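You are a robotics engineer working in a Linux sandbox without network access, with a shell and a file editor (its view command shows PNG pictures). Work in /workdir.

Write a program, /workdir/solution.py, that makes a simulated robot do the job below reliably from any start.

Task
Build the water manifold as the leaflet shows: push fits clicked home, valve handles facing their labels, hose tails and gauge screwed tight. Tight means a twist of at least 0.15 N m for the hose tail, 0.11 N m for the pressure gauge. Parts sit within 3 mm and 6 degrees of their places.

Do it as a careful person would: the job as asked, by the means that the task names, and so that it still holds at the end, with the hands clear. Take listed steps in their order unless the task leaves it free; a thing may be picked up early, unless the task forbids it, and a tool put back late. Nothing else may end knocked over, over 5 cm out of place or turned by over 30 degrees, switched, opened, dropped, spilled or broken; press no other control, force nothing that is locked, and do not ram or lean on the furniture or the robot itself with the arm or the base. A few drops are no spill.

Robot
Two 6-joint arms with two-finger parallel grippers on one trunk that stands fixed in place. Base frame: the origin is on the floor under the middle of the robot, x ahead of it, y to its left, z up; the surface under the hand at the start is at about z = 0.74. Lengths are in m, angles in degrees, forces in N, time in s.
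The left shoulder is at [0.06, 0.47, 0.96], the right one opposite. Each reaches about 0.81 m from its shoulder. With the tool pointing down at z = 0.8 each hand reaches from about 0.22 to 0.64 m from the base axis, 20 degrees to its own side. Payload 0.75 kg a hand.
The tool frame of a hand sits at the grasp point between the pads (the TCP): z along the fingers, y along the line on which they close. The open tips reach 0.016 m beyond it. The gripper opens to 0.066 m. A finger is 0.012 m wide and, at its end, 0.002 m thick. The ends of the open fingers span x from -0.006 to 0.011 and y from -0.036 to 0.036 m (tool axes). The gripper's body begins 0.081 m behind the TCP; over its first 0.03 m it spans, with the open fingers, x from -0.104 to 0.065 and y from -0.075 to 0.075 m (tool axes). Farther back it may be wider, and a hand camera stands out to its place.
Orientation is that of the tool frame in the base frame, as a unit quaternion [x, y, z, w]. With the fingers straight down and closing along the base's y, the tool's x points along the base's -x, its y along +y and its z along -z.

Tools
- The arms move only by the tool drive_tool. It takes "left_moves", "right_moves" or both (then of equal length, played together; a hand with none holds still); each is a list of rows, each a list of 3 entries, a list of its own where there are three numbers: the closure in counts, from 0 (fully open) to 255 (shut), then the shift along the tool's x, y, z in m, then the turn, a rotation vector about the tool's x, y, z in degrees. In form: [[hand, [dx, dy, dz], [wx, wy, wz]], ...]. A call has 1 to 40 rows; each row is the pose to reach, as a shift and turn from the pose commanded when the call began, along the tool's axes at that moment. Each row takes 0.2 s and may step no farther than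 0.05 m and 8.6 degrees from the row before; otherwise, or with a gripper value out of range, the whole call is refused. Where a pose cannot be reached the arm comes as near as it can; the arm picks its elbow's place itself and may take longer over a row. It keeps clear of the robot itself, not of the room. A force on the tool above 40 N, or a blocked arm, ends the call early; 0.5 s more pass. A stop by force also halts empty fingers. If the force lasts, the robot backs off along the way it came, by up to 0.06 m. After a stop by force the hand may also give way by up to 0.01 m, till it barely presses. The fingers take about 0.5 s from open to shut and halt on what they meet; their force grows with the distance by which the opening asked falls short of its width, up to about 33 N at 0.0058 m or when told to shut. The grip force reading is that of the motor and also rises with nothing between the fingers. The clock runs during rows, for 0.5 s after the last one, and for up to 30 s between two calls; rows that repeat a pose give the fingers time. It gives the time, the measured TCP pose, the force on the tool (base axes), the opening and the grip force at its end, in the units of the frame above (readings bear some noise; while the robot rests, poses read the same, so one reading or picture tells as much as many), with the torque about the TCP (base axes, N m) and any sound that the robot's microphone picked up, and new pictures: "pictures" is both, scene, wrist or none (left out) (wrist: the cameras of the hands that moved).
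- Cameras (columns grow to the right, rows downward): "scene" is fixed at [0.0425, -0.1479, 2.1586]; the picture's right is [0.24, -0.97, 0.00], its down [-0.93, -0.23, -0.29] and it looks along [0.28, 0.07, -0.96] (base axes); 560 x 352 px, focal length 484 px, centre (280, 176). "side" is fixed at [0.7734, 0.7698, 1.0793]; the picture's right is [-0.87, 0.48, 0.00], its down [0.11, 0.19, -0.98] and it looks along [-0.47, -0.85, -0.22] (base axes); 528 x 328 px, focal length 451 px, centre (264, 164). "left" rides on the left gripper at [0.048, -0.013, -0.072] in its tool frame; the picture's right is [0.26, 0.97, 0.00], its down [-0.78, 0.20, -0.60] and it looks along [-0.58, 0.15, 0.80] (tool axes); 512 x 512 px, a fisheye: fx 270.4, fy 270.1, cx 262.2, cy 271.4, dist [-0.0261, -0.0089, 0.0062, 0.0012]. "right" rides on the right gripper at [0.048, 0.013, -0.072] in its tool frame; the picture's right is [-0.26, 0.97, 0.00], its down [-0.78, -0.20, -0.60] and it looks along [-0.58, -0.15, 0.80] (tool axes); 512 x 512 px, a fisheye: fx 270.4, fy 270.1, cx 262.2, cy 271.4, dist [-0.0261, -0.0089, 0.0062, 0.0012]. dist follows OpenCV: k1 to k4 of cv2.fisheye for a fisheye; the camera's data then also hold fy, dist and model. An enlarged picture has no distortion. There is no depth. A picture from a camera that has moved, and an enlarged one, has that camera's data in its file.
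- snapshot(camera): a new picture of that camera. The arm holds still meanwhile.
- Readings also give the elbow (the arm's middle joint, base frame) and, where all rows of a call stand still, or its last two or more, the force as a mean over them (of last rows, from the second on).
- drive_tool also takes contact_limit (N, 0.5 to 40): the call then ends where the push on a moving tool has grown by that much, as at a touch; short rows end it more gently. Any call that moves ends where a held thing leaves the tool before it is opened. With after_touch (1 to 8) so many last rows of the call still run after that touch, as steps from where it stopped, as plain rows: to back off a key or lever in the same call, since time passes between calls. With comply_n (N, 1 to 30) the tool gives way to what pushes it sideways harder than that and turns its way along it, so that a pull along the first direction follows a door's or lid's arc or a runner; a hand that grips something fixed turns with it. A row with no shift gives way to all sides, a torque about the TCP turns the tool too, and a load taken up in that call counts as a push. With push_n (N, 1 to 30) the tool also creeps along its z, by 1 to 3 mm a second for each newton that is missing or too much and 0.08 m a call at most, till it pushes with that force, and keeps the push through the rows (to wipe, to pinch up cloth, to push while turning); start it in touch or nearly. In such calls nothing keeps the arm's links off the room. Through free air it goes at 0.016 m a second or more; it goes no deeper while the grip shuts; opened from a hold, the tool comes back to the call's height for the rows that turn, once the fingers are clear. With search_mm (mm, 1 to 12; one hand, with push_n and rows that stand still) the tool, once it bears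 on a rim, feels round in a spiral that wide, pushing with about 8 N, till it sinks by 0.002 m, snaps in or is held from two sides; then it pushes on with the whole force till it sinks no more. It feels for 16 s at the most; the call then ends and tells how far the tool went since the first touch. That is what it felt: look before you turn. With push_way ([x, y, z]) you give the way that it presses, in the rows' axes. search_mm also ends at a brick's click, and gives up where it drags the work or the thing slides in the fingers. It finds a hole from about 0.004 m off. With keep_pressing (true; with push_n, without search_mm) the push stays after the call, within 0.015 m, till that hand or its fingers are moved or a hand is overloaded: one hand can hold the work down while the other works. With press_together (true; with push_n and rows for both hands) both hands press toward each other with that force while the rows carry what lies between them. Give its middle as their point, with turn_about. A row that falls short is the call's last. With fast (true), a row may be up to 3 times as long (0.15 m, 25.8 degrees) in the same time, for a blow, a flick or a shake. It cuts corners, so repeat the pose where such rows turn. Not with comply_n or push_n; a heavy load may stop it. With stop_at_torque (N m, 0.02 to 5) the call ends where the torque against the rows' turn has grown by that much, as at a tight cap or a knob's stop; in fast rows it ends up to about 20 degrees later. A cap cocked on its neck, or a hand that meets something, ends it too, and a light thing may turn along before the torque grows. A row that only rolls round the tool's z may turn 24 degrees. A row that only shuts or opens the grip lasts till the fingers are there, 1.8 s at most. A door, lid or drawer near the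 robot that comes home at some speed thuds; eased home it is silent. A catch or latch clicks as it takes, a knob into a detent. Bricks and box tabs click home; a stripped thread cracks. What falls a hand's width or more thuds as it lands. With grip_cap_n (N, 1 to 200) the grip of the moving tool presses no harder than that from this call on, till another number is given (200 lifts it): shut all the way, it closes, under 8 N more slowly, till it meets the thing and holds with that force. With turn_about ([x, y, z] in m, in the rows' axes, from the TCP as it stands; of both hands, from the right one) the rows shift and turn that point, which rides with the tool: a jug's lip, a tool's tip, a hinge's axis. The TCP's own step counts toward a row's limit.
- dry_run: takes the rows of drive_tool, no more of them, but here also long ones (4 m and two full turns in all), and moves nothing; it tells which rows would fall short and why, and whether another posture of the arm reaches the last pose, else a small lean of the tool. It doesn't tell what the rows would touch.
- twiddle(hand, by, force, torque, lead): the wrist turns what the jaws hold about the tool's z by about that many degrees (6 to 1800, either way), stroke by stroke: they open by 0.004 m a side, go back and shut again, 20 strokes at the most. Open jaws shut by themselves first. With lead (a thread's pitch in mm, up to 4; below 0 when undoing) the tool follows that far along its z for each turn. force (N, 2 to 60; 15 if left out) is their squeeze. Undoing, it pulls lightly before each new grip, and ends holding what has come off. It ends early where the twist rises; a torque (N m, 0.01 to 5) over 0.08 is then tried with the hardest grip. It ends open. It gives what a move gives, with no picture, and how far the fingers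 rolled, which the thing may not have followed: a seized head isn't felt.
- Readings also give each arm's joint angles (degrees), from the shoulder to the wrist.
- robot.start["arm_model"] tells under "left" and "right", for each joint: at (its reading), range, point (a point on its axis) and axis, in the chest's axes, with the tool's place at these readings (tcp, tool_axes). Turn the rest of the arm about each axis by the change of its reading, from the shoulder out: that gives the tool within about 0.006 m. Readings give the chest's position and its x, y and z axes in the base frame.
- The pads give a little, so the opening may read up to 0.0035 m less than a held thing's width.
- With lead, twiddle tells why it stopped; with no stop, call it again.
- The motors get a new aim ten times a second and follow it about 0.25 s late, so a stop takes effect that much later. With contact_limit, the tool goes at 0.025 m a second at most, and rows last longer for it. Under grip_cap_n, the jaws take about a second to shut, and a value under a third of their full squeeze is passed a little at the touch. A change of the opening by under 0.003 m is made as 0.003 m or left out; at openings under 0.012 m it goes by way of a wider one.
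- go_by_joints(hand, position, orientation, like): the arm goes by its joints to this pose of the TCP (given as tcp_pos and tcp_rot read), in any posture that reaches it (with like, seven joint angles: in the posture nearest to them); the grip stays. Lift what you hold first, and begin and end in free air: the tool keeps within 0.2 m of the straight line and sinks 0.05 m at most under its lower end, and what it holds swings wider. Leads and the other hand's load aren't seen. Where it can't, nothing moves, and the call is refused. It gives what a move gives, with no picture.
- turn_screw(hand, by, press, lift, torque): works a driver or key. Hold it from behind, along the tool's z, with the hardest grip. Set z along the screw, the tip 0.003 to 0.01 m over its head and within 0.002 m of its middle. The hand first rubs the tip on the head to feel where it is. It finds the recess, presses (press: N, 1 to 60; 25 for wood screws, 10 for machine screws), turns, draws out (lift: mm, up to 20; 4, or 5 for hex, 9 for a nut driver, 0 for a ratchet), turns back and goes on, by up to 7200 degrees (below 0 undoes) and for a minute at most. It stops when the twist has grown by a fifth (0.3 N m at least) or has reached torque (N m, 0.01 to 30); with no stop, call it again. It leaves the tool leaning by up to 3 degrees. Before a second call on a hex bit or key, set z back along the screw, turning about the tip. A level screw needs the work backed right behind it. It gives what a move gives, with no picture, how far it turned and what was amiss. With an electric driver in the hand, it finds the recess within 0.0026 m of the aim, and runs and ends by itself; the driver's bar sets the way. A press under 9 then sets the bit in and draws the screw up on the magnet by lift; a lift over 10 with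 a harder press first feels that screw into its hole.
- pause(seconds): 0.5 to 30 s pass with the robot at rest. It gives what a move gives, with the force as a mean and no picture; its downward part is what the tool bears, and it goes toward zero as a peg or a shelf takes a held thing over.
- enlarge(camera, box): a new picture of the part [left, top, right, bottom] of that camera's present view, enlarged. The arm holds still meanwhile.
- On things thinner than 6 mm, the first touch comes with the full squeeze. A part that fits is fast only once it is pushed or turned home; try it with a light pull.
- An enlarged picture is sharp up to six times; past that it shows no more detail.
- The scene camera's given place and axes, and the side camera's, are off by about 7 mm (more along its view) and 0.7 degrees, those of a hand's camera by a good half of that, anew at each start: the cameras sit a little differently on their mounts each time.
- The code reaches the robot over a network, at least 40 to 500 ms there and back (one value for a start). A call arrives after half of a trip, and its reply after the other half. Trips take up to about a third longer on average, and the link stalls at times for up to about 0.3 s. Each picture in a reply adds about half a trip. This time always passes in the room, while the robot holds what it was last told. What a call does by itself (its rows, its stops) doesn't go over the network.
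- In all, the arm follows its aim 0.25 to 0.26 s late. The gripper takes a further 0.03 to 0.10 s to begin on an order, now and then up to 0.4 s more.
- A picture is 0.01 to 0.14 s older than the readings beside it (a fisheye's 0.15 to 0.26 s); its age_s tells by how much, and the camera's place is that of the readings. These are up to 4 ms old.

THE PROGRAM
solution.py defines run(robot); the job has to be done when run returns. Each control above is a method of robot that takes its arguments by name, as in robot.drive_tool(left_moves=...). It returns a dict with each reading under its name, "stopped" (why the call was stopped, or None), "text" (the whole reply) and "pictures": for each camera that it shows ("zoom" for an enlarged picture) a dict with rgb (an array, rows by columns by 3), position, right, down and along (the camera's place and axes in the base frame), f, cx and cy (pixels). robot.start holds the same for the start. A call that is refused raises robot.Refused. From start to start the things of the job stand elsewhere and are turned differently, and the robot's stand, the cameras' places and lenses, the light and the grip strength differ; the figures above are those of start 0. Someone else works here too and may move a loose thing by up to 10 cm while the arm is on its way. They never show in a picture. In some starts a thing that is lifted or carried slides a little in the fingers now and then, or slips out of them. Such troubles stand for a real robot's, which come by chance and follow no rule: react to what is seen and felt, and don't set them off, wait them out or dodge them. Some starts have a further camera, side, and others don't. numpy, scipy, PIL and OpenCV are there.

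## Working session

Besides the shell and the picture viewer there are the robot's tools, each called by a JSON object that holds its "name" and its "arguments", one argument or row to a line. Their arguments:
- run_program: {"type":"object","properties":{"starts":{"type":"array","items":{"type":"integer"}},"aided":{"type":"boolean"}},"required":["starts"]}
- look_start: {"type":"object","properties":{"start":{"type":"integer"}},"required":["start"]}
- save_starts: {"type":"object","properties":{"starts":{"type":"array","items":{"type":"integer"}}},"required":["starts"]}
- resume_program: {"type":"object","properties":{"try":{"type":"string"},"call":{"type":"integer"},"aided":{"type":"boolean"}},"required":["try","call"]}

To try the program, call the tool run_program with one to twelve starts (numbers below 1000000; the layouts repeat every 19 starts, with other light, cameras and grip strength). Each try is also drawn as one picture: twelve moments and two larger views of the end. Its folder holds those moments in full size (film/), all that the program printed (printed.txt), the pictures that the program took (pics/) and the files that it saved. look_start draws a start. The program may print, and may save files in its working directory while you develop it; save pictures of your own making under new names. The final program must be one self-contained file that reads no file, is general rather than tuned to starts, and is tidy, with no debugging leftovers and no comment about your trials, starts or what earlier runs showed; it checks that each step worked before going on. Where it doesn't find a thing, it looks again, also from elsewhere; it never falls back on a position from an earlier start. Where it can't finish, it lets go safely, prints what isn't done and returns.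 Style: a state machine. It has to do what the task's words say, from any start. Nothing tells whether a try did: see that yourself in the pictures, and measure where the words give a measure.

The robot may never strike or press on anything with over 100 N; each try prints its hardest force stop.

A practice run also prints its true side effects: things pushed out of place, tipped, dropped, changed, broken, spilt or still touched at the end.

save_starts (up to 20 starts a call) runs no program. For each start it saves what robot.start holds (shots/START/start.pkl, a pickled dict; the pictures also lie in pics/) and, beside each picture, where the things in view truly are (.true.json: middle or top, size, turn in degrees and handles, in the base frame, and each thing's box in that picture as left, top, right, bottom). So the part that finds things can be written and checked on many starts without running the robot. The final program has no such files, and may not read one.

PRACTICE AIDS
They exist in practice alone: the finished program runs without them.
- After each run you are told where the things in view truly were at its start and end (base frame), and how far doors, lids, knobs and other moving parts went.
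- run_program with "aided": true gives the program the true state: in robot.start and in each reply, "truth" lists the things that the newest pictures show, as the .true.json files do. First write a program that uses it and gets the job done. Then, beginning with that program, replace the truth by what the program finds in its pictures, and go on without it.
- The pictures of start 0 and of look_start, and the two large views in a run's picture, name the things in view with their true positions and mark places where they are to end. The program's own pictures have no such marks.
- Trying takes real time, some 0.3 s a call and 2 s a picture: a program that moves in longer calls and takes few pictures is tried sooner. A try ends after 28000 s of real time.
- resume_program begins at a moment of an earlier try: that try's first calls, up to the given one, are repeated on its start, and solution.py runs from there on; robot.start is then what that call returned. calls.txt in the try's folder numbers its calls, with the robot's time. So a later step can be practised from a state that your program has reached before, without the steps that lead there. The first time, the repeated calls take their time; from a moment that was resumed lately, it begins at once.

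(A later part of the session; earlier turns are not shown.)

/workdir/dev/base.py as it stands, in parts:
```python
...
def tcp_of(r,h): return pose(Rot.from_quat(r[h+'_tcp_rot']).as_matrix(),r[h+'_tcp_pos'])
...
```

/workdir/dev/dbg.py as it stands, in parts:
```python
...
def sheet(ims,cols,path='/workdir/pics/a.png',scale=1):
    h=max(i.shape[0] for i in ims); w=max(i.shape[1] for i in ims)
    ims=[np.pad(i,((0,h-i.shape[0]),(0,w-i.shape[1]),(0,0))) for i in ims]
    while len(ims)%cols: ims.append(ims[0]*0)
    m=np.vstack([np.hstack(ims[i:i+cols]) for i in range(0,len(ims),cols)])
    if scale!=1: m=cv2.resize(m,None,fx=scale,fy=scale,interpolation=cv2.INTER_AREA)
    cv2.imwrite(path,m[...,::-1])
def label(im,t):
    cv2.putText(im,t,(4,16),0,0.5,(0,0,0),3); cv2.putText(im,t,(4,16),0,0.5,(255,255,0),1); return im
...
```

```bash
cd /workdir; cat dev/fit.py dev/pm.py dev/wm.py
```

```text
from shapes import *
# ---------------------------------------------------------------- fitting shapes to pictures
def features(rgb):
    """Red and blue against green, and brightness: logarithms, so that light cancels in a contrast."""
    l = np.log(np.asarray(rgb, np.float32) + 12)
    return np.stack([l[..., 0] - l[..., 1], l[..., 2] - l[..., 1], 0.3 * l.mean(-1)], -1)


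LOOKS = features(list(COLOURS.values()))


def twist(d):
    return pose(rv(d[3:]), d[:3])


def untwist(T):
    return np.r_[T[:3, 3], logr(T[:3, :3])]


def adjoint(T):
    """Takes a small motion in the frame T to the same motion in T's parent frame."""
    R = T[:3, :3]
    return np.block([[R, np.cross(T[:3, 3], R.T).T], [np.zeros((3, 3)), R]])


def spread(mm, degrees, frame=None):
    """A covariance of small motions, given along the axes of a frame and about its origin."""
    A = np.eye(6) if frame is None else adjoint(frame)
    return A @ np.diag(np.r_[np.ones(3) * mm * MM, np.ones(3) * rad(degrees)] ** 2) @ A.T


def lookup(image, uv):
    flat = (uv.reshape(-1, 2) - 0.5).astype(np.float32)
    rows = np.resize(flat, (len(flat) // 1024 + 1, 1024, 2))
    values = cv2.remap(image, rows, None, cv2.INTER_LINEAR, borderMode=cv2.BORDER_REPLICATE)
    return values.reshape(rows.shape[0] * 1024, -1)[:len(flat)].reshape(uv.shape[:-1] + (-1,))


class View(Cam):
    def __init__(self, picture):
        super().__init__(picture)
        self.size = np.array(self.rgb.shape[1::-1])
        self.cache = {}

    def smooth(self, sigma):
        """The colours and the features of the picture, blurred."""
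        if sigma not in self.cache:
            rgb = cv2.GaussianBlur(self.rgb.astype(np.float32), (0, 0), min(sigma, 1.2))
            look = features(rgb)
            self.cache[sigma] = rgb, cv2.GaussianBlur(look, (0, 0), sigma) if sigma > 1.2 else look
        return self.cache[sigma]

    def shows(self, uv, margin=4):
        ok = ((uv > margin) & (uv < self.size - margin)).all(-1)
        if self.k is not None:
            ok &= np.hypot(uv[..., 0] - self.cx, uv[..., 1] - self.cy) < 1.06 * self.f - margin
        return ok


class Edges:
    """The edges of a body that a view should show, with the contrast expected across each."""

    def __init__(self, view, solids, T, others, pitch=5.0, most=700):
        eye = inv(T)[:3, 3]
        P, tangent = [], []
        for solid in solids:
            reach = max(np.linalg.norm(solid.centre - eye) - 0.4 * solid.size, 0.08)
            p, t = solid.outline(eye, pitch * reach / view.f)
            P.append(p)
            tangent.append(t)
        P, tangent = np.vstack(P), np.vstack(tangent)
        Q = app(T, P)
        uv = view.proj_c(Q)
        i = np.flatnonzero(view.shows(uv) & (Q[:, 2] > 0.01))
        bodies = [(solids, T)] + list(others)
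        far = np.linalg.norm(Q, axis=1)
        i = i[cast(bodies, Q[i] / far[i, None])[0] > far[i] - 0.6 * MM]
        i = i[np.linspace(0, len(i) - 1, min(len(i), 2 * most)).astype(int)]
        along = view.proj_c(app(T, P[i] + 1e-4 * tangent[i])) - uv[i]
        n = unit(along[:, ::-1] * [1, -1] + 1e-12)
        sides = [cast(bodies, view.ray_c(uv[i] + s * 1.5 * n)) for s in (1, -1)]
        (da, ma, na), (db, mb, nb) = sides
        da, db = np.minimum(da, 9), np.minimum(db, 9)
        marked = (ma != mb) | (np.abs(da - db) > 0.004 + 0.02 * far[i]) | ((na * nb).sum(1) < 0.75)
        clear = np.abs(np.minimum(da, db) - far[i]) < 0.005 + 8 * far[i] / view.f
        keep = marked & clear & (np.linalg.norm(along, axis=1) > 0.25e-4 * view.f / far[i])
        if not any(getattr(s, 'mat', None) is MAT['finger'] for s in solids):
            keep &= (ma != MAT['finger']) & (mb != MAT['finger'])
        self.view, self.P, self.n = view, P[i][keep], n[keep]
        self.sides = np.c_[ma, mb][keep]
        contrast = LOOKS[ma[keep]] - LOOKS[mb[keep]]
        self.strength = np.linalg.norm(contrast, axis=1)
        self.signed = (self.sides.min(1) > 0) & (self.strength > 0.07)
        self.way = unit(contrast + 1e-9)

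    def place(self, T):
        """The edges' pixels, and how these move with a small motion of the body."""
        uv = self.view.proj_c(app(T, self.P))
        shift = np.stack([self.view.proj_c(app(T, self.P + 1e-5 * e)) - uv for e in np.eye(3)], 2) / 1e-5
        return uv, np.concatenate([shift, np.cross(self.P[:, None], shift)], 2)

    def match(self, contrast):
        """How well measured contrasts (edges by trials by features) suit the expected ones, 0 to 1."""
        size = np.linalg.norm(contrast, axis=2) + 1e-6
        part = np.einsum('ijk,ik->ij', contrast, self.way)
        signed = np.maximum(part, 0) * (0.3 + 0.7 * (part / size) ** 2)
        scale = np.clip(0.35 * self.strength, 0.04, 0.3)[:, None]
        return np.where(self.signed[:, None], signed / (signed + scale), 0.6 * size / (size + 0.1))

    def candidates(self, T, reach):
        """Up to three edges of the picture across each model edge: offsets in pixels and their worth."""
        rgb, look = self.view.smooth(0.8)
        uv = self.view.proj_c(app(T, self.P))
        s = np.arange(-reach - 2, reach + 2.01, 0.5)
        line = uv[:, None] + s[:, None] * self.n[:, None]
        aside = self.n[:, None, ::-1] * [1.3, -1.3]
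        colours, looks = (sum(lookup(im, line + k * aside) for k in (-1, 0, 1)) / 3 for im in (rgb, look))
        worth = self.match(looks[:, 6:] - looks[:, :-6])[:, 1:-1]
        slope = np.linalg.norm(colours[:, 2:] - colours[:, :-2], axis=2)[:, 2:-2]
        before, here, after = slope[:, :-2], slope[:, 1:-1], slope[:, 2:]
        worth = worth * ((here >= before) & (here > after)) * here / (here + 1.5)
        offset = s[4:-4] + 0.25 * (after - before) / np.maximum(2 * here - before - after, 1e-6)
        best = np.argsort(-worth, axis=1)[:, :3]
        return uv, np.take_along_axis(offset, best, 1), np.take_along_axis(worth, best, 1)


class Fit:
    """A body's pose in the camera's frame, its covariance, and the share of its edges that were found."""

    def __init__(self, T, cov, share, count):
        self.T, self.cov, self.share, self.count = T, cov, share, count


def search(views, solids, T, cov, others=(), rounds=6, trials=400):
    """Coarse alignment: draws poses from the prior and narrows in on those that suit the pictures."""
    random = np.random.default_rng(1)
    sets = [e for e in (Edges(v, solids, T, others, 8, 130) for v in views) if len(e.P) > 4]
    if not sets:
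        return T
    placed = [e.place(T) for e in sets]
    prior = np.linalg.inv(cov)
    mean, wide = np.zeros(6), cov
    for k in range(rounds):
        d = mean + random.standard_normal((trials * (3 if k == 0 else 1), 6)) @ np.linalg.cholesky(wide).T
        d[0] = mean
        score, total = 0, 0
        for e, (uv, J) in zip(sets, placed):
            blur = np.sqrt(np.einsum('nik,kl,nil->n', J, wide, J).mean() / 2)
            sigma = min((1.2, 2.0, 3.0, 4.5), key=lambda s: abs(s - 0.3 * blur))
            look, across = e.view.smooth(sigma)[1], 1.4 * sigma * e.n[:, None]
            at = uv[:, None] + (J @ d.T).transpose(0, 2, 1)
            score = score + (e.match(lookup(look, at + across) - lookup(look, at - across)) * e.view.shows(at)).sum(0)
            total += len(uv)
        score = score / total - 0.002 * np.einsum('ni,ij,nj->n', d, prior, d)
        elite = d[np.argsort(-score)[:trials // 16]]
        mean = elite[:6].mean(0)
        wide = 0.7 * np.cov(elite.T) + 0.15 * wide
    return T @ twist(elite[0])


def refine(views, solids, T, cov, others=(), start=None, reaches=(7, 3)):
    """Fine alignment on the pictures' edges, with the prior (T, cov)."""
    prior, now = np.linalg.inv(cov), T if start is None else start
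    info, found, count = prior, 0, 0
    for reach in reaches:
        sets = [e for e in (Edges(v, solids, now, others) for v in views) if len(e.P) > 4]
        if not sets:
            break
        seen = [e.candidates(now, reach) for e in sets]
        for sigma in np.geomspace(0.6 * reach, max(0.7, 0.15 * reach), 5):
            info, pull, found, count = prior.copy(), -prior @ untwist(inv(T) @ now), 0, 0
            for e, (origin, offset, worth) in zip(sets, seen):
                uv, J = e.place(now)
                miss = offset - ((uv - origin) * e.n).sum(1)[:, None]
                weight = worth * np.exp(-0.25 * (miss / sigma) ** 2)
                i = np.arange(len(uv)), weight.argmax(1)
                miss, weight, J = miss[i], weight[i], np.einsum('ni,nik->nk', e.n, J)
                info += J.T @ (J * weight[:, None]) * 0.3
                pull += J.T @ (weight * miss) * 0.3
                found += np.minimum(weight / np.where(e.signed, 0.3, 0.15), 1) @ np.where(e.signed, 1, 0.4)
                count += np.where(e.signed, 1, 0.4).sum()
            now = now @ twist(np.linalg.solve(info, pull))
    return Fit(now, np.linalg.inv(info), found / max(count, 1), count)


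def align(views, solids, T, cov, others=()):
    return refine(views, solids, T, cov, others, search(views, solids, T, cov, others))
from wm import *
WP.update(px=12,pz=787.5,rt=16.7,rp=15.2,tee=28.2,ro=16.6,ri=12.7,zs=820,pitch=85,zp=766,lx=-38,cap0=166,cap1=186,rc=18.6,cap2=167.5,cap3=185.5,rc2=18.6,rs=16.4)
def tips():
    return [Convex([(x,s*yy,z) for z,xs,y,t in ((15.,(-1.1,9.),33.,1.),(-35,(-18.6,19.),37.7,18.2)) for x in xs for yy in (y,y+t)],'finger') for s in (-1,1)]
def fingers(opening,grow=1.0):
    y0=opening*500
    return [Convex([(x+np.sign(x-4)*grow,s*yy,z) for z,xs,y,t in ((15+grow,(-1.1,9.),0,1.),(-35,(-18.6,19.),4.7,18.2),(-50,(-24,29),6.1,24),(-64,(-24,29),6.1,27)) for x in xs for yy in (y0+y-grow,y0+y+t+grow)],'finger') for s in (-1,1)]
class TipEdges(Edges):
    def __init__(self,view,solids,T,others,*a,**k):
        OLD.__init__(self,view,solids,T,others,*a,**k)
        m=(self.P[:,2]>-0.03)&(self.sides.min(1)==0)
        self.sides=np.where(self.sides==0,MAT['white'],self.sides); c=LOOKS[self.sides[:,0]]-LOOKS[self.sides[:,1]]
        self.P,self.n,self.sides,self.strength,self.signed,self.way=self.P[m],self.n[m],self.sides[m],np.linalg.norm(c,axis=1)[m],m[m],unit(c+1e-9)[m]
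OLD=Edges
def mount(d,h):
    "tool pose in the camera frame"
    import fit
    v=View(d['pictures'][h]); T0=inv(v.T)@tcp_of(d,h); fit.Edges=TipEdges
    f=align([v],tips(),T0,spread(4,0.2,inv(T0))); fit.Edges=OLD
    return f.T
PP=dict(riser=dict(r=12.5,ri=10.,b0=33.,b1=21.,ch=1.),
 valve=dict(rs=16.3,ri=12.7,z1=18.,z2=19.,r2=17.5,z3=22.,rb=19.5,z4=44.,r5=14.5,z5=51.,rt=13.,rti=9.,hx0=28.,hx1=35.5,hw=5.,hz0=13.,hz1=54.,rst=7.,hz=33.,ch=1.),
 tail=dict(ri=13.5,r0=15.5,z0=2.,rn=17.3,z1=18.,r2=15.,z2=20.,rb=6.8,rtip=6.,rti=4.5,zi=15.),
 adaptor=dict(rs=12.5,z1=18.,rb=17.,z2=35.,ch=1.,rbr=10.,ri=6.3,rsi=10.),
 gauge=dict(rs=6.5,z1=11.,rh=8.5,z2=16.,rb=21.,ch=1.,rd=19.),
 washer=dict(r0=6.5,r1=7.5,z1=11.,rb=12.,ch=.7,ri=7.,zi=13.))
LEN=dict(red=55,blue=72,yellow=90)
def part(kind,col,p):
    g=type('o',(),p)
    if kind=='riser':
        L=LEN[col]; return [Revolved([(15,0,'bore'),(15,g.ri,'bore'),(0,g.ri,'bore'),(0,g.r-g.ch,'pvc'),(g.ch,g.r,'pvc'),(L-g.b0,g.r,'pvc'),(L-g.b1,g.r,col),(L-g.ch,g.r,'pvc'),(L,g.r-g.ch,'pvc'),(L,g.ri,'pvc'),(L-15,g.ri,'bore'),(L-15,0,'bore')])]
    if kind=='valve':
        return [Revolved([(17,0,'bore'),(17,g.ri,'bore'),(0,g.ri,'bore'),(0,g.rs-g.ch,'pvc'),(g.ch,g.rs,'pvc'),(g.z1,g.rs,'pvc'),(g.z1,g.r2,'bore'),(g.z3,g.rb,'pvc'),(g.z4,g.rb,'pvc'),(g.z5,g.r5,'pvc'),(g.z5,g.rt,'pvc'),(63,g.rt,'pvc'),(63,g.rti,'pvc'),(48,g.rti,'bore'),(48,0,'bore')]),
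          Revolved([(18,g.rst,col),(g.hx0,g.rst,col)],pose(ry(-np.pi/2),[0,0,g.hz*MM])),
          Convex([(-x,y*g.hw,z) for x in (g.hx0,g.hx1) for y in (-1,1) for z in (g.hz0,g.hz1)],col)]
    if kind=='tail':
        return [Revolved([(g.zi,0,'black'),(g.zi,g.ri,'black'),(0,g.ri,'black'),(0,g.r0,'grey'),(g.z0,g.rn,'grey'),(g.z1,g.rn,'grey'),(g.z2,g.r2,'grey'),(g.z2,g.rb,'grey'),(43,g.rb,'grey'),(47,g.rtip,'grey'),(47,g.rti,'grey'),(35,g.rti,'black'),(35,0,'black')])]
    if kind=='adaptor':
        return [Revolved([(0,0,'blue'),(0,g.rs-g.ch,'blue'),(g.ch,g.rs,'blue'),(g.z1,g.rs,'blue'),(g.z1,g.rb,'blue'),(44-g.ch,g.rb,'blue'),(44,g.rb-g.ch,'blue'),(44,g.rbr,'blue'),(44,g.ri,'brass'),(32,g.ri,'black'),(32,0,'black')])]
    if kind=='gauge':
        return [Revolved([(0,0,'brass'),(0,g.rs,'brass'),(g.z1,g.rs,'brass'),(g.z1,g.rh,'brass'),(g.z2,g.rh,'brass'),(g.z2,g.rb,'black'),(36-g.ch,g.rb,'black'),(36,g.rb-g.ch,'black'),(36,g.rd,'black'),(36,0,'white')])]
    if kind=='washer':
        return [Revolved([(0,0,'steel'),(0,g.r0,'steel'),(g.z1,g.r1,'steel'),(g.z1,g.rb,'black'),(18-g.ch,g.rb,'black'),(18,g.rb-g.ch,'black'),(18,g.ri,'black'),(g.zi,g.ri,'black'),(g.zi,0,'white')])]
def kind_of(name):
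    k={'washer':'washer','pipe':'riser','valve':'valve','tail':'tail','adaptor':'adaptor','gauge':'gauge'}[name.split()[-1]]
    c={'short':'red','medium':'blue','long':'yellow'}.get(name.split()[0],name.split()[0]); return k,c
def guesses(t):
    "poses of a part that agree with a truth entry"
    k,c=kind_of(t['name']); out=[]; mid=np.array([-0.008 if k=='valve' else 0,0,t['size'][2]/2])
    for az in np.arange(0,360,15) if t['tilt']>20 else [0]:
        for roll in ((0,50,70,90,110,130,180,230,250,270,290,310) if k=='valve' else (0,)):
            R=rz(rad(az))@ry(rad(t['tilt']))@rz(rad(roll)); out.append(pose(R,t['centre']-R@mid))
    return out
from dbg import *
WP=dict(px=11.5,pz=786.,rt=16.5,rp=13.5,tee=29.,ro=16.3,ri=12.9,zs=820.,pitch=85.,zp=764.,lx=-38.5,lw=35.,lh=10.,cap0=168.,cap1=188.,rc=19.5,cap2=170.,cap3=188.,rc2=19.,sw=7.,sy=85.,rs=14.5,
 zst=764.,Ly=250.,Lx=15.,Ry=-250.,Rx=15.,By=-320.,Bx=-15.,sl=95.,sw2=20.,sl2=65.,h1=13.5,h2=8.5,h3=7.,zc=760.,cw=10.,bx=-20.)
def disc(x,y,z,r,m): return Revolved([(z,r,m),(z+.05,r,m),(z+.05,0,m)],pose(None,[x*MM,y*MM,0]))
def world(p,shot=None):
    g=type('o',(),p); S=[]
    S.append(box((-55,55),(-190,190),(752,g.zp),'wood'))
    for k,m in enumerate(('red','blue','yellow','white')):
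        y=(1.5-k)*g.pitch
        S.append(box((g.lx-g.lh,g.lx+g.lh),(y-g.lw,y+g.lw),(g.zp,g.zp+.2),m))
        S.append(Revolved([(g.pz+8,g.ro,'pvc'),(g.zs,g.ro,'pvc'),(g.zs,g.ri,'pvc'),(g.zs-17,g.ri,'bore'),(g.zs-17,0,'bore')],pose(None,[g.px*MM,y*MM,0])))
    F=pose(rx(-np.pi/2),[g.px*MM,0,g.pz*MM])
    for k in range(4):
        y=(1.5-k)*g.pitch
        S.append(Revolved([(y-g.tee,0,'pvc'),(y-g.tee,g.rt,'pvc'),(y+g.tee,g.rt,'pvc'),(y+g.tee,0,'pvc')],F))
    S.append(Revolved([(-g.cap2,g.rp,'pvc'),(g.cap0,g.rp,'pvc')],F))
    S.append(Revolved([(g.cap0,0,'blue'),(g.cap0,g.rc,'blue'),(g.cap1-2,g.rc,'blue'),(g.cap1,g.rc-2,'blue'),(g.cap1,0,'blue')],F))
    S.append(Revolved([(-g.cap3,0,'pvc'),(-g.cap3,g.rc2-2,'pvc'),(-g.cap3+2,g.rc2,'pvc'),(-g.cap2,g.rc2,'pvc'),(-g.cap2,0,'pvc')],F))
    for y in (-g.sy,g.sy):
        S.append(Revolved([(y-g.sw,0,'steel'),(y-g.sw,g.rs,'steel'),(y+g.sw,g.rs,'steel'),(y+g.sw,0,'steel')],F))
    S.append(box((g.bx-165,g.bx+165),(-400,400),(740,752),'board'))
    for x,y,l,holes in ((g.Lx,g.Ly,g.sl,[(d,g.h1) for d in (-70,0,70)]),(g.Rx,g.Ry,g.sl,[(d,g.h2) for d in (-70,0,70)]),(g.Bx,g.By,g.sl2,[(-40,g.h1),(40,g.h3)])):
        S.append(box((x-l,x+l),(y-g.sw2,y+g.sw2),(752,g.zst),'wood'))
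        S+=[disc(x+d,y,g.zst,r,'hole') for d,r in holes]
    return S
TABLE=[box((-260,400),(-700,700),(730,740),'table')]
def fingers(opening,grow=0):
    out=[]
    for s in (-1,1):
        y=opening*500+1
        out.append(Convex([(x+np.sign(x-2)*grow,s*yy,z) for z,xs,t in ((16+grow,(-3,9),2),(-45,(-22,28),28),(-62,(-24,34),32)) for x in xs for yy in (y-grow,y+t+grow)],'finger'))
    return out
```

```bash
cd /workdir; cat dev/dbg.py dev/mv.py; cat solution.py
```

```text
from fit import *
import pickle
np.set_printoptions(suppress=True,linewidth=200,precision=2)
def draw(view,items,others=(),scale=1,gamma=0.7,im=None):
    if im is None: im=cv2.resize((255*(view.rgb/255.)**gamma).astype(np.uint8),None,fx=scale,fy=scale,interpolation=cv2.INTER_CUBIC)
    for solids,T,col in items:
        e=Edges(view,solids,T,others)
        for p in view.proj_c(app(T,e.P)): cv2.circle(im,(int((p[0]*scale-.5)*16),int((p[1]*scale-.5)*16)),12,col,-1,cv2.LINE_AA,4)
    return im
def sheet(ims,cols,path='/workdir/pics/a.png',scale=1):
    h=max(i.shape[0] for i in ims); w=max(i.shape[1] for i in ims)
    ims=[np.pad(i,((0,h-i.shape[0]),(0,w-i.shape[1]),(0,0))) for i in ims]
    while len(ims)%cols: ims.append(ims[0]*0)
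    m=np.vstack([np.hstack(ims[i:i+cols]) for i in range(0,len(ims),cols)])
    if scale!=1: m=cv2.resize(m,None,fx=scale,fy=scale,interpolation=cv2.INTER_AREA)
    cv2.imwrite(path,m[...,::-1])
def label(im,t):
    cv2.putText(im,t,(4,16),0,0.5,(0,0,0),3); cv2.putText(im,t,(4,16),0,0.5,(255,255,0),1); return im
def render(view,bodies):
    u,v=np.meshgrid(np.arange(view.size[0])+.5,np.arange(view.size[1])+.5)
    rays=view.ray_c(np.stack([u,v],-1).reshape(-1,2)); d,m,n=cast(bodies,rays)
    C=np.array(list(COLOURS.values()))[m]*(0.5+0.5*np.abs((n*rays).sum(1)))[:,None]
    return C.reshape(u.shape+(3,)).astype(np.uint8)
def bundle(build,par,shots,sig=None,iters=4,reach=4,fixed_pose=False,verbose=True):
    """build(par)->solids (or build(par,shot)); shots: dicts with views,T,cov,T0,others. Gauss-Newton on dimensions and poses."""
    from scipy.spatial import cKDTree
    names=list(par); par=dict(par); p0=dict(par); K=len(names)
    for it in range(iters):
        H=np.diag([1/((sig or {}).get(k,3.0))**2 for k in names]); g=H@np.array([p0[k]-par[k] for k in names]); rms=[]
        for s in shots:
            solids=build(par,s)
            f=refine(s['views'],solids,s['T0'],s['cov'],s['others'],s['T'],reaches=(reach,)); s['T']=f.T; s['share']=f.share
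            alt=[build({**par,k:par[k]+0.02},s) for k in names]; eye=inv(s['T'])[:3,3]
            A=np.zeros((6+K,6+K)); b=np.zeros(6+K); L=np.linalg.inv(s['cov']); A[:6,:6]=L; b[:6]=-L@untwist(inv(s['T0'])@s['T'])
            for v in s['views']:
                e=Edges(v,solids,s['T'],s['others'])
                if len(e.P)<5: continue
                uv,off,w=e.candidates(s['T'],reach); w=w*np.exp(-0.25*(off/(reach/3))**2); i=np.arange(len(uv)),w.argmax(1); off,w=off[i],w[i]*0.3
                J=np.einsum('ni,nik->nk',e.n,e.place(s['T'])[1]); D=np.zeros((len(uv),K))
                def outl(S):
                    o=[x.outline(eye,5*max(np.linalg.norm(y.centre-eye)-0.4*y.size,0.08)/v.f) for x,y in zip(S,solids)]
                    return o
                o0=outl(solids); own=cKDTree(np.vstack([x[0] for x in o0])).query(e.P)[1]; owner=np.concatenate([np.full(len(x[0]),j) for j,x in enumerate(o0)])[own]
                for k,S in enumerate(alt):
                    for j in np.unique(owner):
                        a,c=S[j],solids[j]
                        if isinstance(a,Convex):
                            if np.array_equal(a.corners,c.corners): continue
                        elif np.array_equal(a.z,c.z) and np.array_equal(a.r,c.r) and np.array_equal(a.frame,c.frame): continue
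                        m=owner==j; Pn,Tn=a.outline(eye,5*max(np.linalg.norm(c.centre-eye)-0.4*c.size,0.08)/v.f); dist,q=cKDTree(Pn).query(e.P[m])
                        dP=Pn[q]-e.P[m]; dP-=Tn[q]*(dP*Tn[q]).sum(1)[:,None]; dP[np.linalg.norm(dP,axis=1)>1e-4]=0
                        D[m,k]=(J[m,:3]*dP).sum(1)/0.02
                JJ=np.c_[J,D]; A+=JJ.T@(JJ*w[:,None]); b+=JJ.T@(w*off); rms.append(np.sqrt((w*off**2).sum()/w.sum()))
            X=np.linalg.solve(A[:6,:6],np.c_[A[:6,6:],b[:6]]); H=H+A[6:,6:]-A[6:,:6]@X[:,:-1]; g=g+b[6:]-A[6:,:6]@X[:,-1]; s['X']=X
        d=np.linalg.solve(H,g); sd=np.sqrt(np.diag(np.linalg.inv(H)))
        for s in shots: s['T']=s['T']@twist(s['X'][:,-1]-s['X'][:,:-1]@d)
        for k,x in zip(names,d): par[k]+=x
        if verbose: print('it',it,'rms %.2f'%np.mean(rms),'share %.2f'%np.mean([s['share'] for s in shots]),flush=True)
    print(' '.join(f'{k}={par[k]:.2f}({x:.2f})' for k,x in zip(names,sd)))
    return par
from base import *
import pickle,time
class Mover:
    def __init__(s,robot):
        s.robot=robot; s.r=robot.start; s.log=[]
        s.cmd={h:tcp_of(robot.start,h) for h in ('left','right')}; s.g={'left':0,'right':0}
    def keep(s,h,r,tag=''):
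        s.log.append(dict(h=h,cmd=s.cmd.get(h),r=r,tag=tag)); return r
    def move(s,h,T,pic='none',g=None,hold=0,tag='',step=0.035,**k):
        if g is not None: s.g[h]=g
        D=inv(s.cmd[h])@T; w=deg(logr(D[:3,:3])); p=D[:3,3]
        n=int(max(1,np.ceil(np.linalg.norm(p)/step),np.ceil(np.linalg.norm(w)/7)))
        rows=[[s.g[h],list(p*i/n),list(w*i/n)] for i in range(1,n+1)]; rows+=[rows[-1]]*hold
        r=s.robot.drive_tool(**{h+'_moves':rows},pictures=pic,**k); s.cmd[h]=T; s.r=r
        M=tcp_of(r,h)
        if r['stopped'] or np.linalg.norm(M[:3,3]-T[:3,3])>0.02: print('!!',h,tag,r['stopped'],(M[:3,3]-T[:3,3]).round(4))
        return s.keep(h,r,tag)
    def zoom(s,cam,box,tag=''):
        r=s.robot.enlarge(camera=cam,box=[int(v) for v in box]); return s.keep(cam,{**s.r,**r},tag)
    def save(s): pickle.dump(s.log,open('log.pkl','wb'))
import sys
sys.path.insert(0,'/workdir/dev')
from mv import *
def run(robot):
    m=Mover(robot); rng=np.random.default_rng(0)
    m.move('right',pose(tool_R(0,0),[0.3,-0.45,1.0]))
    for h,s in (('left',1),('right',-1)):
        T0=pose(tool_R(-s*40,42),[0.50,s*0.06,0.90]); m.move(h,T0,'wrist',tag='now')
        for k in range(3): m.keep(h,{**m.r,**robot.snapshot(camera=h)},'later')
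        q0=ik(h,T0)
        if h=='left':
          for j in range(6):
            for a in np.array([-3,-2,-1,0,1,2,3,2,1,0,-1,-2,-3,0])*[.6,.8,.8,1.5,1.2,1.5][j]:
                q=q0.copy(); q[j]+=a; m.move(h,fk6(h,q),'wrist',hold=2,tag='j%d'%j)
        for k in range(16):
            while True:
                T=pose(tool_R(-s*rng.uniform(0,70),rng.uniform(0,45),rng.uniform(-50,50)),[rng.uniform(.38,.52),s*rng.uniform(0,.3),rng.uniform(.88,.98)]); q=ik(h,T)
                if q is not None and q[4]>25 and q[2]>50: break
            m.move(h,T,'wrist',hold=2,tag='rand')
        m.move(h,pose(tool_R(0,0),[0.35,s*0.25,1.0])); m.move(h,pose(tool_R(0,0),[0.3,s*0.45,1.0]))
    m.save()
```

View /workdir/start0/pics/000_scene.png

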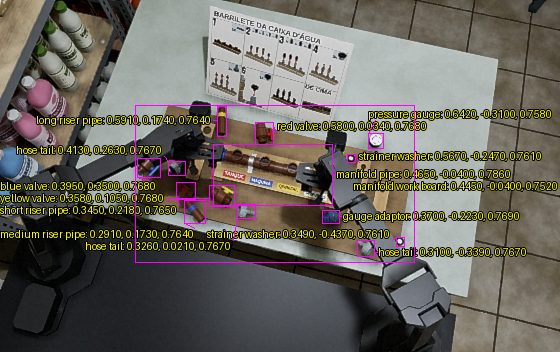

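View /workdir/start0/pics/000_side.png

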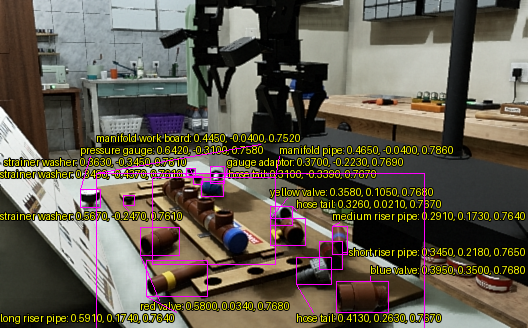

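```bash
cd /workdir; ls pics shots/0 shots/0/pics runs/006_start2 runs/006_start2/pics | head -120; cat shots/0/pics/*scene*.true.json | head -c 3000
```

```text
pics:
a.png
b.png
m0.png
m12.png
m18.png
m6.png

runs/006_start2:
calls.txt
film
film.png
log.pkl
pics
printed.txt
solution.py

runs/006_start2/pics:
000_left.json
000_left.png
000_right.json
000_right.png
000_scene.json
000_scene.png
000_side.json
000_side.png
004_left.json
004_left.png
005_zoom.json
005_zoom.png
006_left.json
006_left.png
007_left.json
007_left.png
008_left.json
008_left.png
009_zoom.json
009_zoom.png
015_right.json
015_right.png
016_zoom.json
016_zoom.png
017_right.json
017_right.png
018_right.json
018_right.png
019_right.json
019_right.png
020_zoom.json
020_zoom.png
025_zoom.json
025_zoom.png
026_zoom.json
026_zoom.png
029_zoom.json
029_zoom.png
030_zoom.json
030_zoom.png
035_right.json
035_right.png
036_zoom.json
036_zoom.png
040_right.json
040_right.png
041_zoom.json
041_zoom.png
044_right.json
044_right.png
046_zoom.json
046_zoom.png
049_left.json
049_left.png
050_zoom.json
050_zoom.png
054_left.json
054_left.png
055_zoom.json
055_zoom.png
059_right.json
059_right.png
060_zoom.json
060_zoom.png
063_left.json
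063_left.png
065_zoom.json
065_zoom.png
068_left.json
068_left.png
069_zoom.json
069_zoom.png
073_right.json
073_right.png
074_zoom.json
074_zoom.png
078_right.json
078_right.png
079_zoom.json
079_zoom.png
082_left.json
082_left.png
084_zoom.json
084_zoom.png
087_right.json
087_right.png
088_zoom.json
088_zoom.png
092_right.json
092_right.png
093_zoom.json
093_zoom.png
097_right.json
097_right.png
098_zoom.json
098_zoom.png

shots/0:
pics
start.pkl

shots/0/pics:
{"time_s": 0.0, "things": [{"name": "strainer washer", "centre": [0.349, -0.437, 0.761], "size": [0.024, 0.024, 0.018], "yaw": 147.0, "tilt": 0, "foot_top_z": [0.752, 0.77], "box": [396, 237, 404, 246]}, {"name": "strainer washer", "centre": [0.567, -0.247, 0.761], "size": [0.024, 0.024, 0.018], "yaw": 163.0, "tilt": 0, "foot_top_z": [0.752, 0.77], "box": [347, 154, 355, 162]}, {"name": "strainer washer", "centre": [0.363, -0.345, 0.761], "size": [0.024, 0.024, 0.018], "yaw": -136.0, "tilt": 0, "foot_top_z": [0.752, 0.77]}, {"name": "short riser pipe", "centre": [0.345, 0.218, 0.765], "size": [0.025, 0.025, 0.055], "yaw": -24.0, "tilt": 90, "foot_top_z": [0.748, 0.781], "box": [176, 182, 195, 199]}, {"name": "red valve", "centre": [0.58, 0.034, 0.768], "size": [0.039, 0.055, 0.063], "yaw": -67.0, "tilt": 90, "foot_top_z": [0.74, 0.797], "box": [255, 122, 273, 144]}, {"name": "hose tail", "centre": [0.413, 0.263, 0.767], "size": [0.036, 0.036, 0.047], "yaw": 23.0, "tilt": 111, "foot_top_z": [0.737, 0.798], "box": [168, 161, 185, 175]}, {"name": "medium riser pipe", "centre": [0.291, 0.173, 0.764], "size": [0.025, 0.025, 0.072], "yaw": -38.0, "tilt": 89, "foot_top_z": [0.749, 0.78], "box": [184, 200, 205, 223]}, {"name": "blue valve", "centre": [0.395, 0.35, 0.768], "size": [0.039, 0.055, 0.063], "yaw": -115.0, "tilt":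 90, "foot_top_z": [0.74, 0.797], "box": [137, 158, 160, 177]}, {"name": "hose tail", "centre": [0.326, 0.021, 0.767], "size": [0.036, 0.036, 0.047], "yaw": -51.0, "tilt": 111, "foot_top_z": [0.739, 0.796], "box": [237, 204, 255, 218]}, {"name": "long riser pipe", "centre": [0.591, 0.174, 0.764], "size": [0.025, 0.025, 0.09], "yaw": -74.0, "tilt": 90, "foot_top_z": [0.749, 0.78], "box": [217, 106, 226, 136]}, {"name": "yellow valve", "centre": [0.358, 0.105, 0.768], "size": [0.039, 0.055, 0.063], "yaw": -17.0, "tilt": 90, "foot_top_z": [0.74, 0.797], "box": [209, 185, 234, 206]}, {"name": "hose tail", "centre": [0.31, -0.339, 0.767], "size": [0.036, 0.036, 0.047], "yaw": 97.0, "tilt": 111, "foot_top_z": [0.738, 0.796], "box": [357, 240, 374, 256]}, {"name": "gauge adaptor", "centre": [0.37, -0.223, 0.769], "size": [0.034, 0.034, 0.044], "yaw": 29.0, "tilt": 90, "foot_top_z": [0.746, 0.792], "box": [322, 210, 339, 223]}, {"name": "pressure gauge", "centre": [0.642, -0.31, 0.758], "size": [0.042, 0.042, 0.036], "yaw": 144.0, "tilt": 0, "foot_top_z": [0.74, 0.776], "box": [368, 133, 383, 148]}, {"name": "manifold pipe", "centre": [0.465, -0.04, 0.786], "size": [0.38, 0.11, 0.068], "yaw": -90.0, "tilt": 0, "foot_top_z": [0.752, 0.82], "box": [213, 144, 332, 205]}, {"name": "manifold work board", "centre": [0.445, -0.04, 0.752], "size": [0.8, 0.33, 0.024], "yaw": -90.0, "tilt": 0, "foot_top_z": [0.74, 0.764], "box": [135, 105, 414, 262]}]}
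```

```bash
cd /workdir; cat > dev/t8.py <<'E'
from dbg import *
L=pickle.load(open('/workdir/runs/006_start2/log.pkl','rb'))
ims=[]
for i,e in enumerate(L):
    p=e['r'].get('pictures',{})
    if 'zoom' in p:
        im=(255*(p['zoom']['rgb']/255.)**0.7).astype(np.uint8)
        print(i,e['h'],e['tag'],im.shape,p['zoom']['f'])
        if i>20: ims.append(label(cv2.resize(im,(384,384),interpolation=cv2.INTER_AREA),f"{i} {e['tag']}"))
sheet(ims,5)
E
cd dev; python t8.py
```

```text
3 left fz0 (512, 512, 3) 442.2
7 left fz255 (512, 512, 3) 442.2
12 right fz0 (512, 512, 3) 442.2
16 right fz255 (512, 512, 3) 442.2
20 side side (328, 528, 3) 1300.1
21 side side (328, 528, 3) 654.0
23 side side (328, 528, 3) 1300.1
24 side side (328, 528, 3) 654.0
29 right strainer washer (512, 512, 3) 741.9
33 right strainer washer (512, 512, 3) 741.9
37 right strainer washer (512, 512, 3) 744.0
41 left short riser pipe (512, 512, 3) 741.4
45 left red valve (512, 512, 3) 737.2
49 right hose tail (512, 512, 3) 734.1
53 left medium riser pipe (512, 512, 3) 740.9
57 left blue valve (512, 512, 3) 737.2
61 right hose tail (512, 512, 3) 734.6
65 right long riser pipe (512, 512, 3) 735.6
69 left yellow valve (512, 512, 3) 732.5
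73 right hose tail (512, 512, 3) 737.2
77 right gauge adaptor (512, 512, 3) 737.2
81 right pressure gauge (512, 512, 3) 740.3
```

View /workdir/pics/a.png

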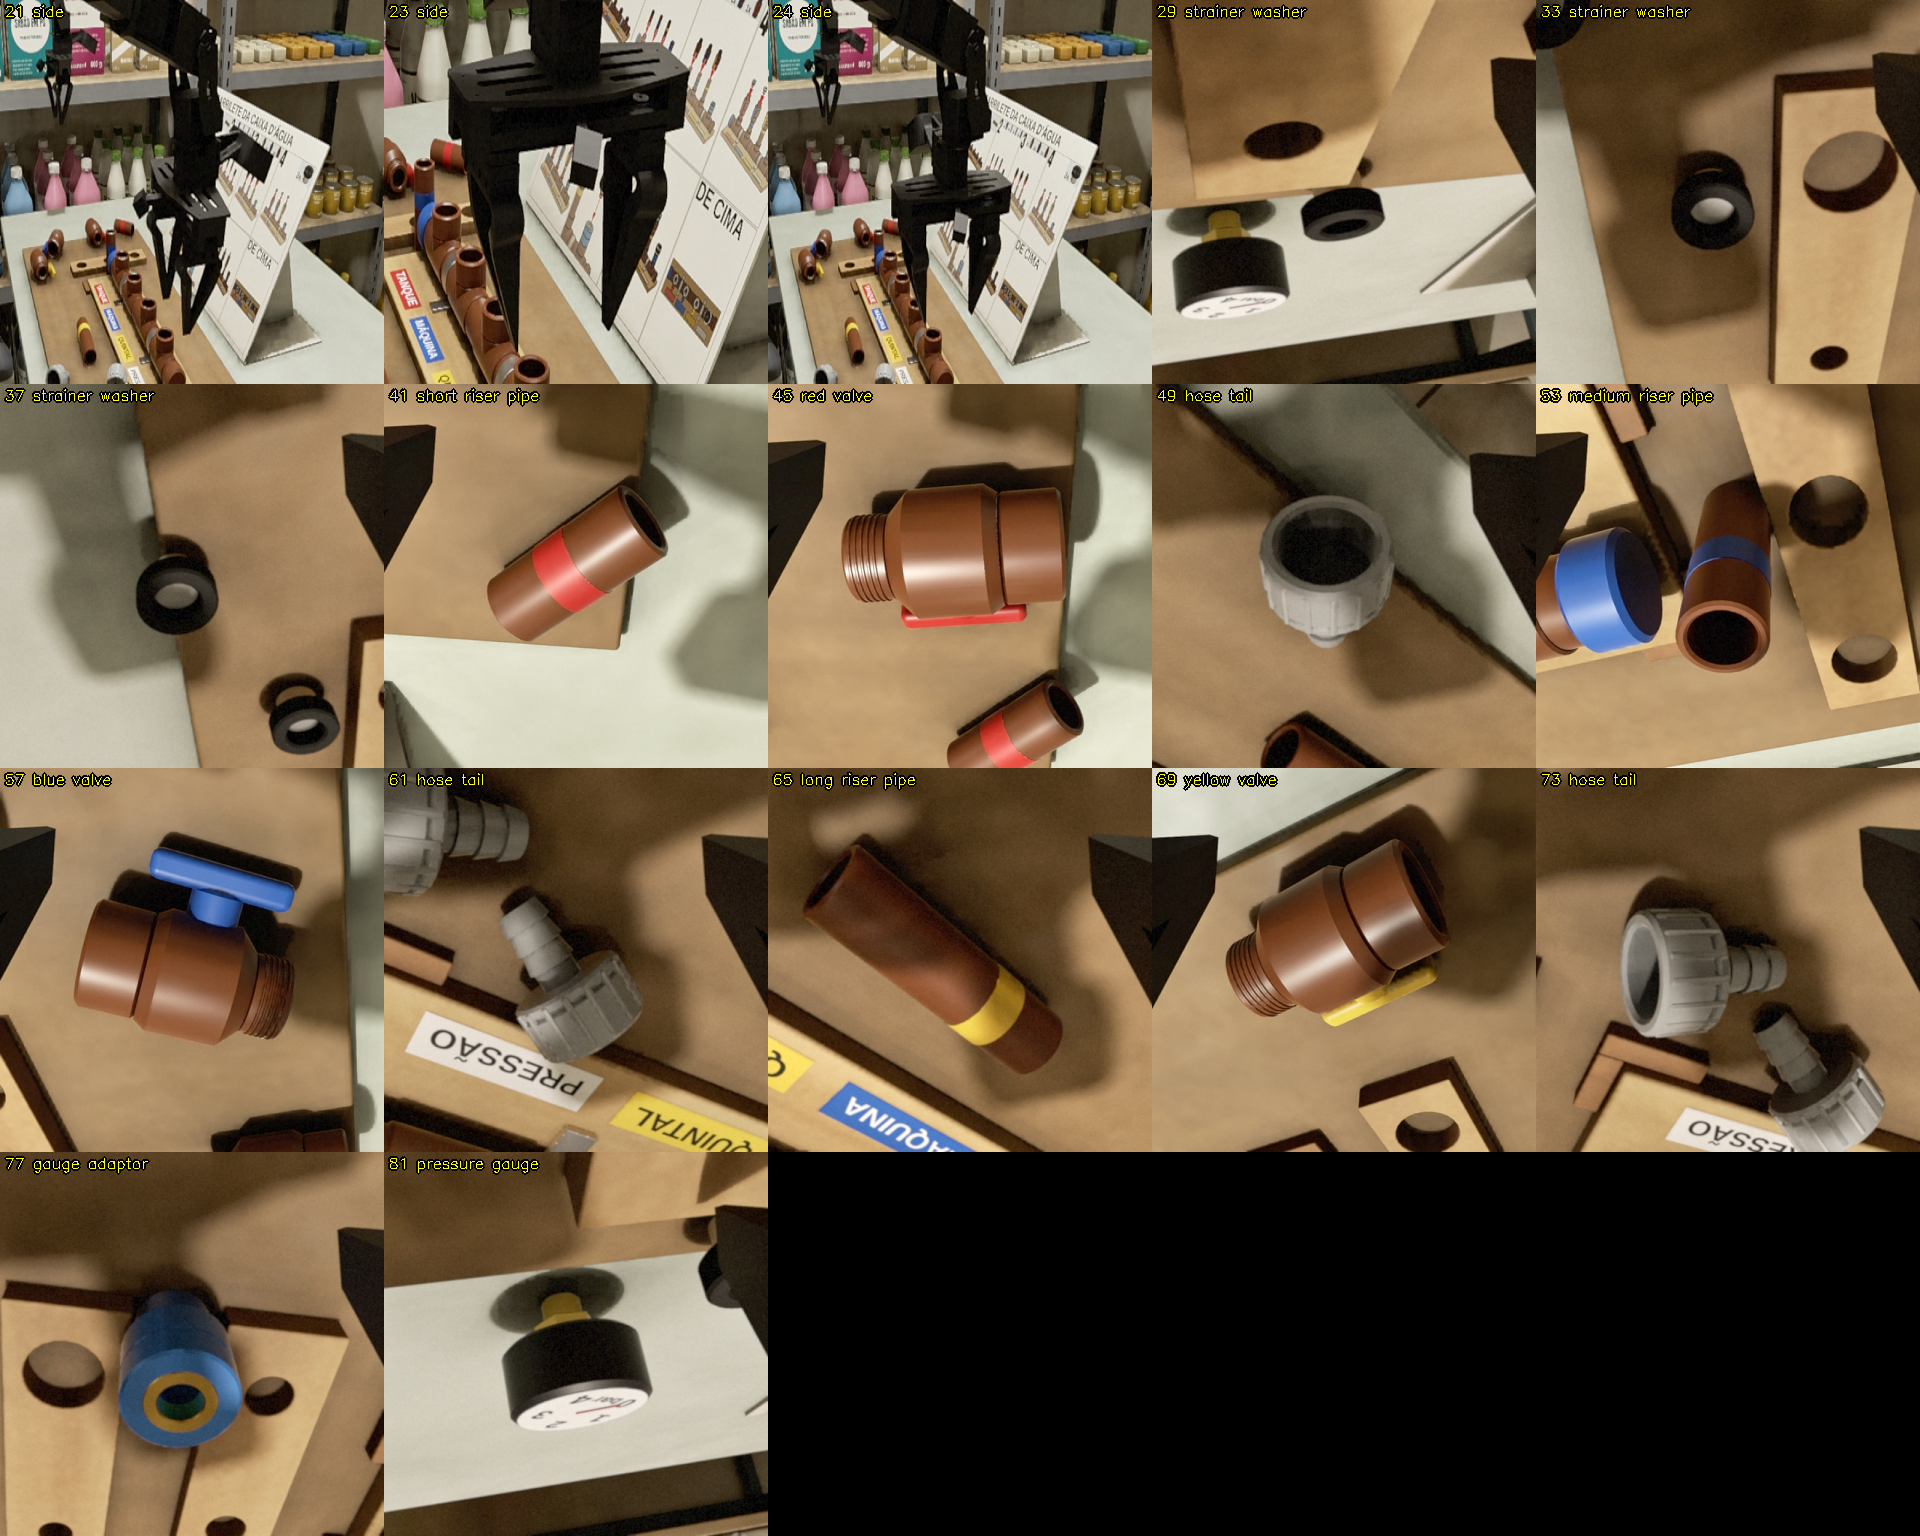

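```bash
cd /workdir/dev; cat > t9.py <<'E'
from dbg import *
L=pickle.load(open('/workdir/runs/007_start13/log.pkl','rb'))
print({k:v for k,v in L[5]['r'].items() if k not in('pictures',)})
print({k:v for k,v in L[5]['r']['pictures']['left'].items() if k!='rgb'})
for h in ('left','right'):
    D=[];TAU=[];Q=[]
    for e in L:
        if e['h']!=h or e['tag'] in('later','now',''): continue
        r=e['r']; q=ik(h,tcp_of(r,h)); qc=ik(h,e['cmd'])
        tau=jac(h,q).T@np.r_[r[h+'_ft_force'],r[h+'_ft_torque']]
        D.append(rad(qc-q)); TAU.append(tau); Q.append(q)
    D=np.array(D);TAU=np.array(TAU);Q=np.array(Q)
    for j in range(6):
        A=np.c_[D[:,j],np.ones(len(D))]; c=np.linalg.lstsq(A,TAU[:,j],rcond=None)[0]
        print(h,j,c,'res',np.std(A@c-TAU[:,j]).round(3),'tau sd',TAU[:,j].std().round(3),'dq range',deg(D[:,j].min()).round(2),deg(D[:,j].max()).round(2))
E
python t9.py
```

```text
{'stopped': None, 'text': "t: 7.3\nleft_tcp_pos: [0.5122, 0.0729, 0.901]\nleft_tcp_rot: [0.304, 0.883, -0.117, 0.337]\nleft_ft_force: [-2.7, 2.3, -0.1]\nleft_mean force: [-2.46, 2.29, 0.81]\nleft_ft_torque: [0.03, 0.0, 0.0]\nleft_opening: 0.0659\nleft_finger_force: 0.1\nleft_joint angles: [42.1, 30.3, 0.0, 87.2, -7.3, 20.9, 9.9]\nleft_elbow: [0.2099, 0.3339, 1.1889]\nright_tcp_pos: [0.3, -0.4505, 0.998]\nright_tcp_rot: [-0.001, 1.0, 0.005, -0.002]\nright_ft_force: [2.9, 1.1, 0.3]\nright_mean force: [2.73, 0.29, 0.98]\nright_ft_torque: [-0.03, 0.04, 0.0]\nright_opening: 0.0659\nright_finger_force: 0.0\nright_joint angles: [4.1, -21.0, 0.0, 123.2, 0.7, 78.0, 3.9]\nright_elbow: [0.0079, -0.474, 1.2609]\nleft joints allow a turn about the tool's z of: [180.0, -160.0]\nchest position: [-0.0001, 0.0001, 0.9598]\nchest axes: [[1.0, 0.0, 0.0], [0.0, 1.0, 0.0], [0.0, 0.0, 1.0]]", 't':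 7.3, 'left_tcp_pos': [0.5122, 0.0729, 0.901], 'left_tcp_rot': [0.304, 0.883, -0.117, 0.337], 'left_ft_force': [-2.7, 2.3, -0.1], 'left_mean force': [-2.46, 2.29, 0.81], 'left_ft_torque': [0.03, 0.0, 0.0], 'left_opening': 0.0659, 'left_finger_force': 0.1, 'left_joint angles': [42.1, 30.3, 0.0, 87.2, -7.3, 20.9, 9.9], 'left_elbow': [0.2099, 0.3339, 1.1889], 'right_tcp_pos': [0.3, -0.4505, 0.998], 'right_tcp_rot': [-0.001, 1.0, 0.005, -0.002], 'right_ft_force': [2.9, 1.1, 0.3], 'right_mean force': [2.73, 0.29, 0.98], 'right_ft_torque': [-0.03, 0.04, 0.0], 'right_opening': 0.0659, 'right_finger_force': 0.0, 'right_joint angles': [4.1, -21.0, 0.0, 123.2, 0.7, 78.0, 3.9], 'right_elbow': [0.0079, -0.474, 1.2609], "left joints allow a turn about the tool's z of": [180.0, -160.0], 'chest position': [-0.0001, 0.0001, 0.9598], 'chest axes': [[1.0, 0.0, 0.0], [0.0, 1.0, 0.0], [0.0, 0.0, 1.0]]}
{'position': array([0.44, 0.12, 0.92]), 'right': array([ 0.45,  0.88, -0.17]), 'down': array([0.27, 0.05, 0.96]), 'along': array([ 0.85, -0.48, -0.22]), 'f': 270.4, 'cx': 262.2, 'cy': 271.4, 'fy': 270.1, 'dist': array([-0.03, -0.01,  0.01,  0.  ]), 'model': 'fisheye', 'age_s': 0.218}
left 0 [-43.8   -0.06] res 0.312 tau sd 0.318 dq range -0.44 0.18
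left 1 [-38.88  -0.15] res 0.415 tau sd 0.498 dq range -1.4 0.52
left 2 [-71.04   0.16] res 0.597 tau sd 0.681 dq range -0.73 0.7
left 3 [0.26 0.  ] res 0.056 tau sd 0.056 dq range -1.53 0.78
left 4 [-14.22  -0.  ] res 0.38 tau sd 0.387 dq range -0.85 0.49
left 5 [-1.19  0.  ] res 0.031 tau sd 0.033 dq range -1.13 1.49
right 0 [-11.18  -0.15] res 0.368 tau sd 0.369 dq range -0.41 0.34
right 1 [-2.71  0.41] res 0.38 tau sd 0.381 dq range -1.28 0.66
right 2 [-117.46   -0.07] res 0.929 tau sd 1.325 dq range -1.08 0.59
right 3 [-3.32 -0.01] res 0.107 tau sd 0.108 dq range -0.84 0.15
right 4 [-35.73   0.17] res 0.914 tau sd 0.931 dq range -0.51 0.45
right 5 [2.46 0.  ] res 0.026 tau sd 0.029 dq range -0.59 0.56
```

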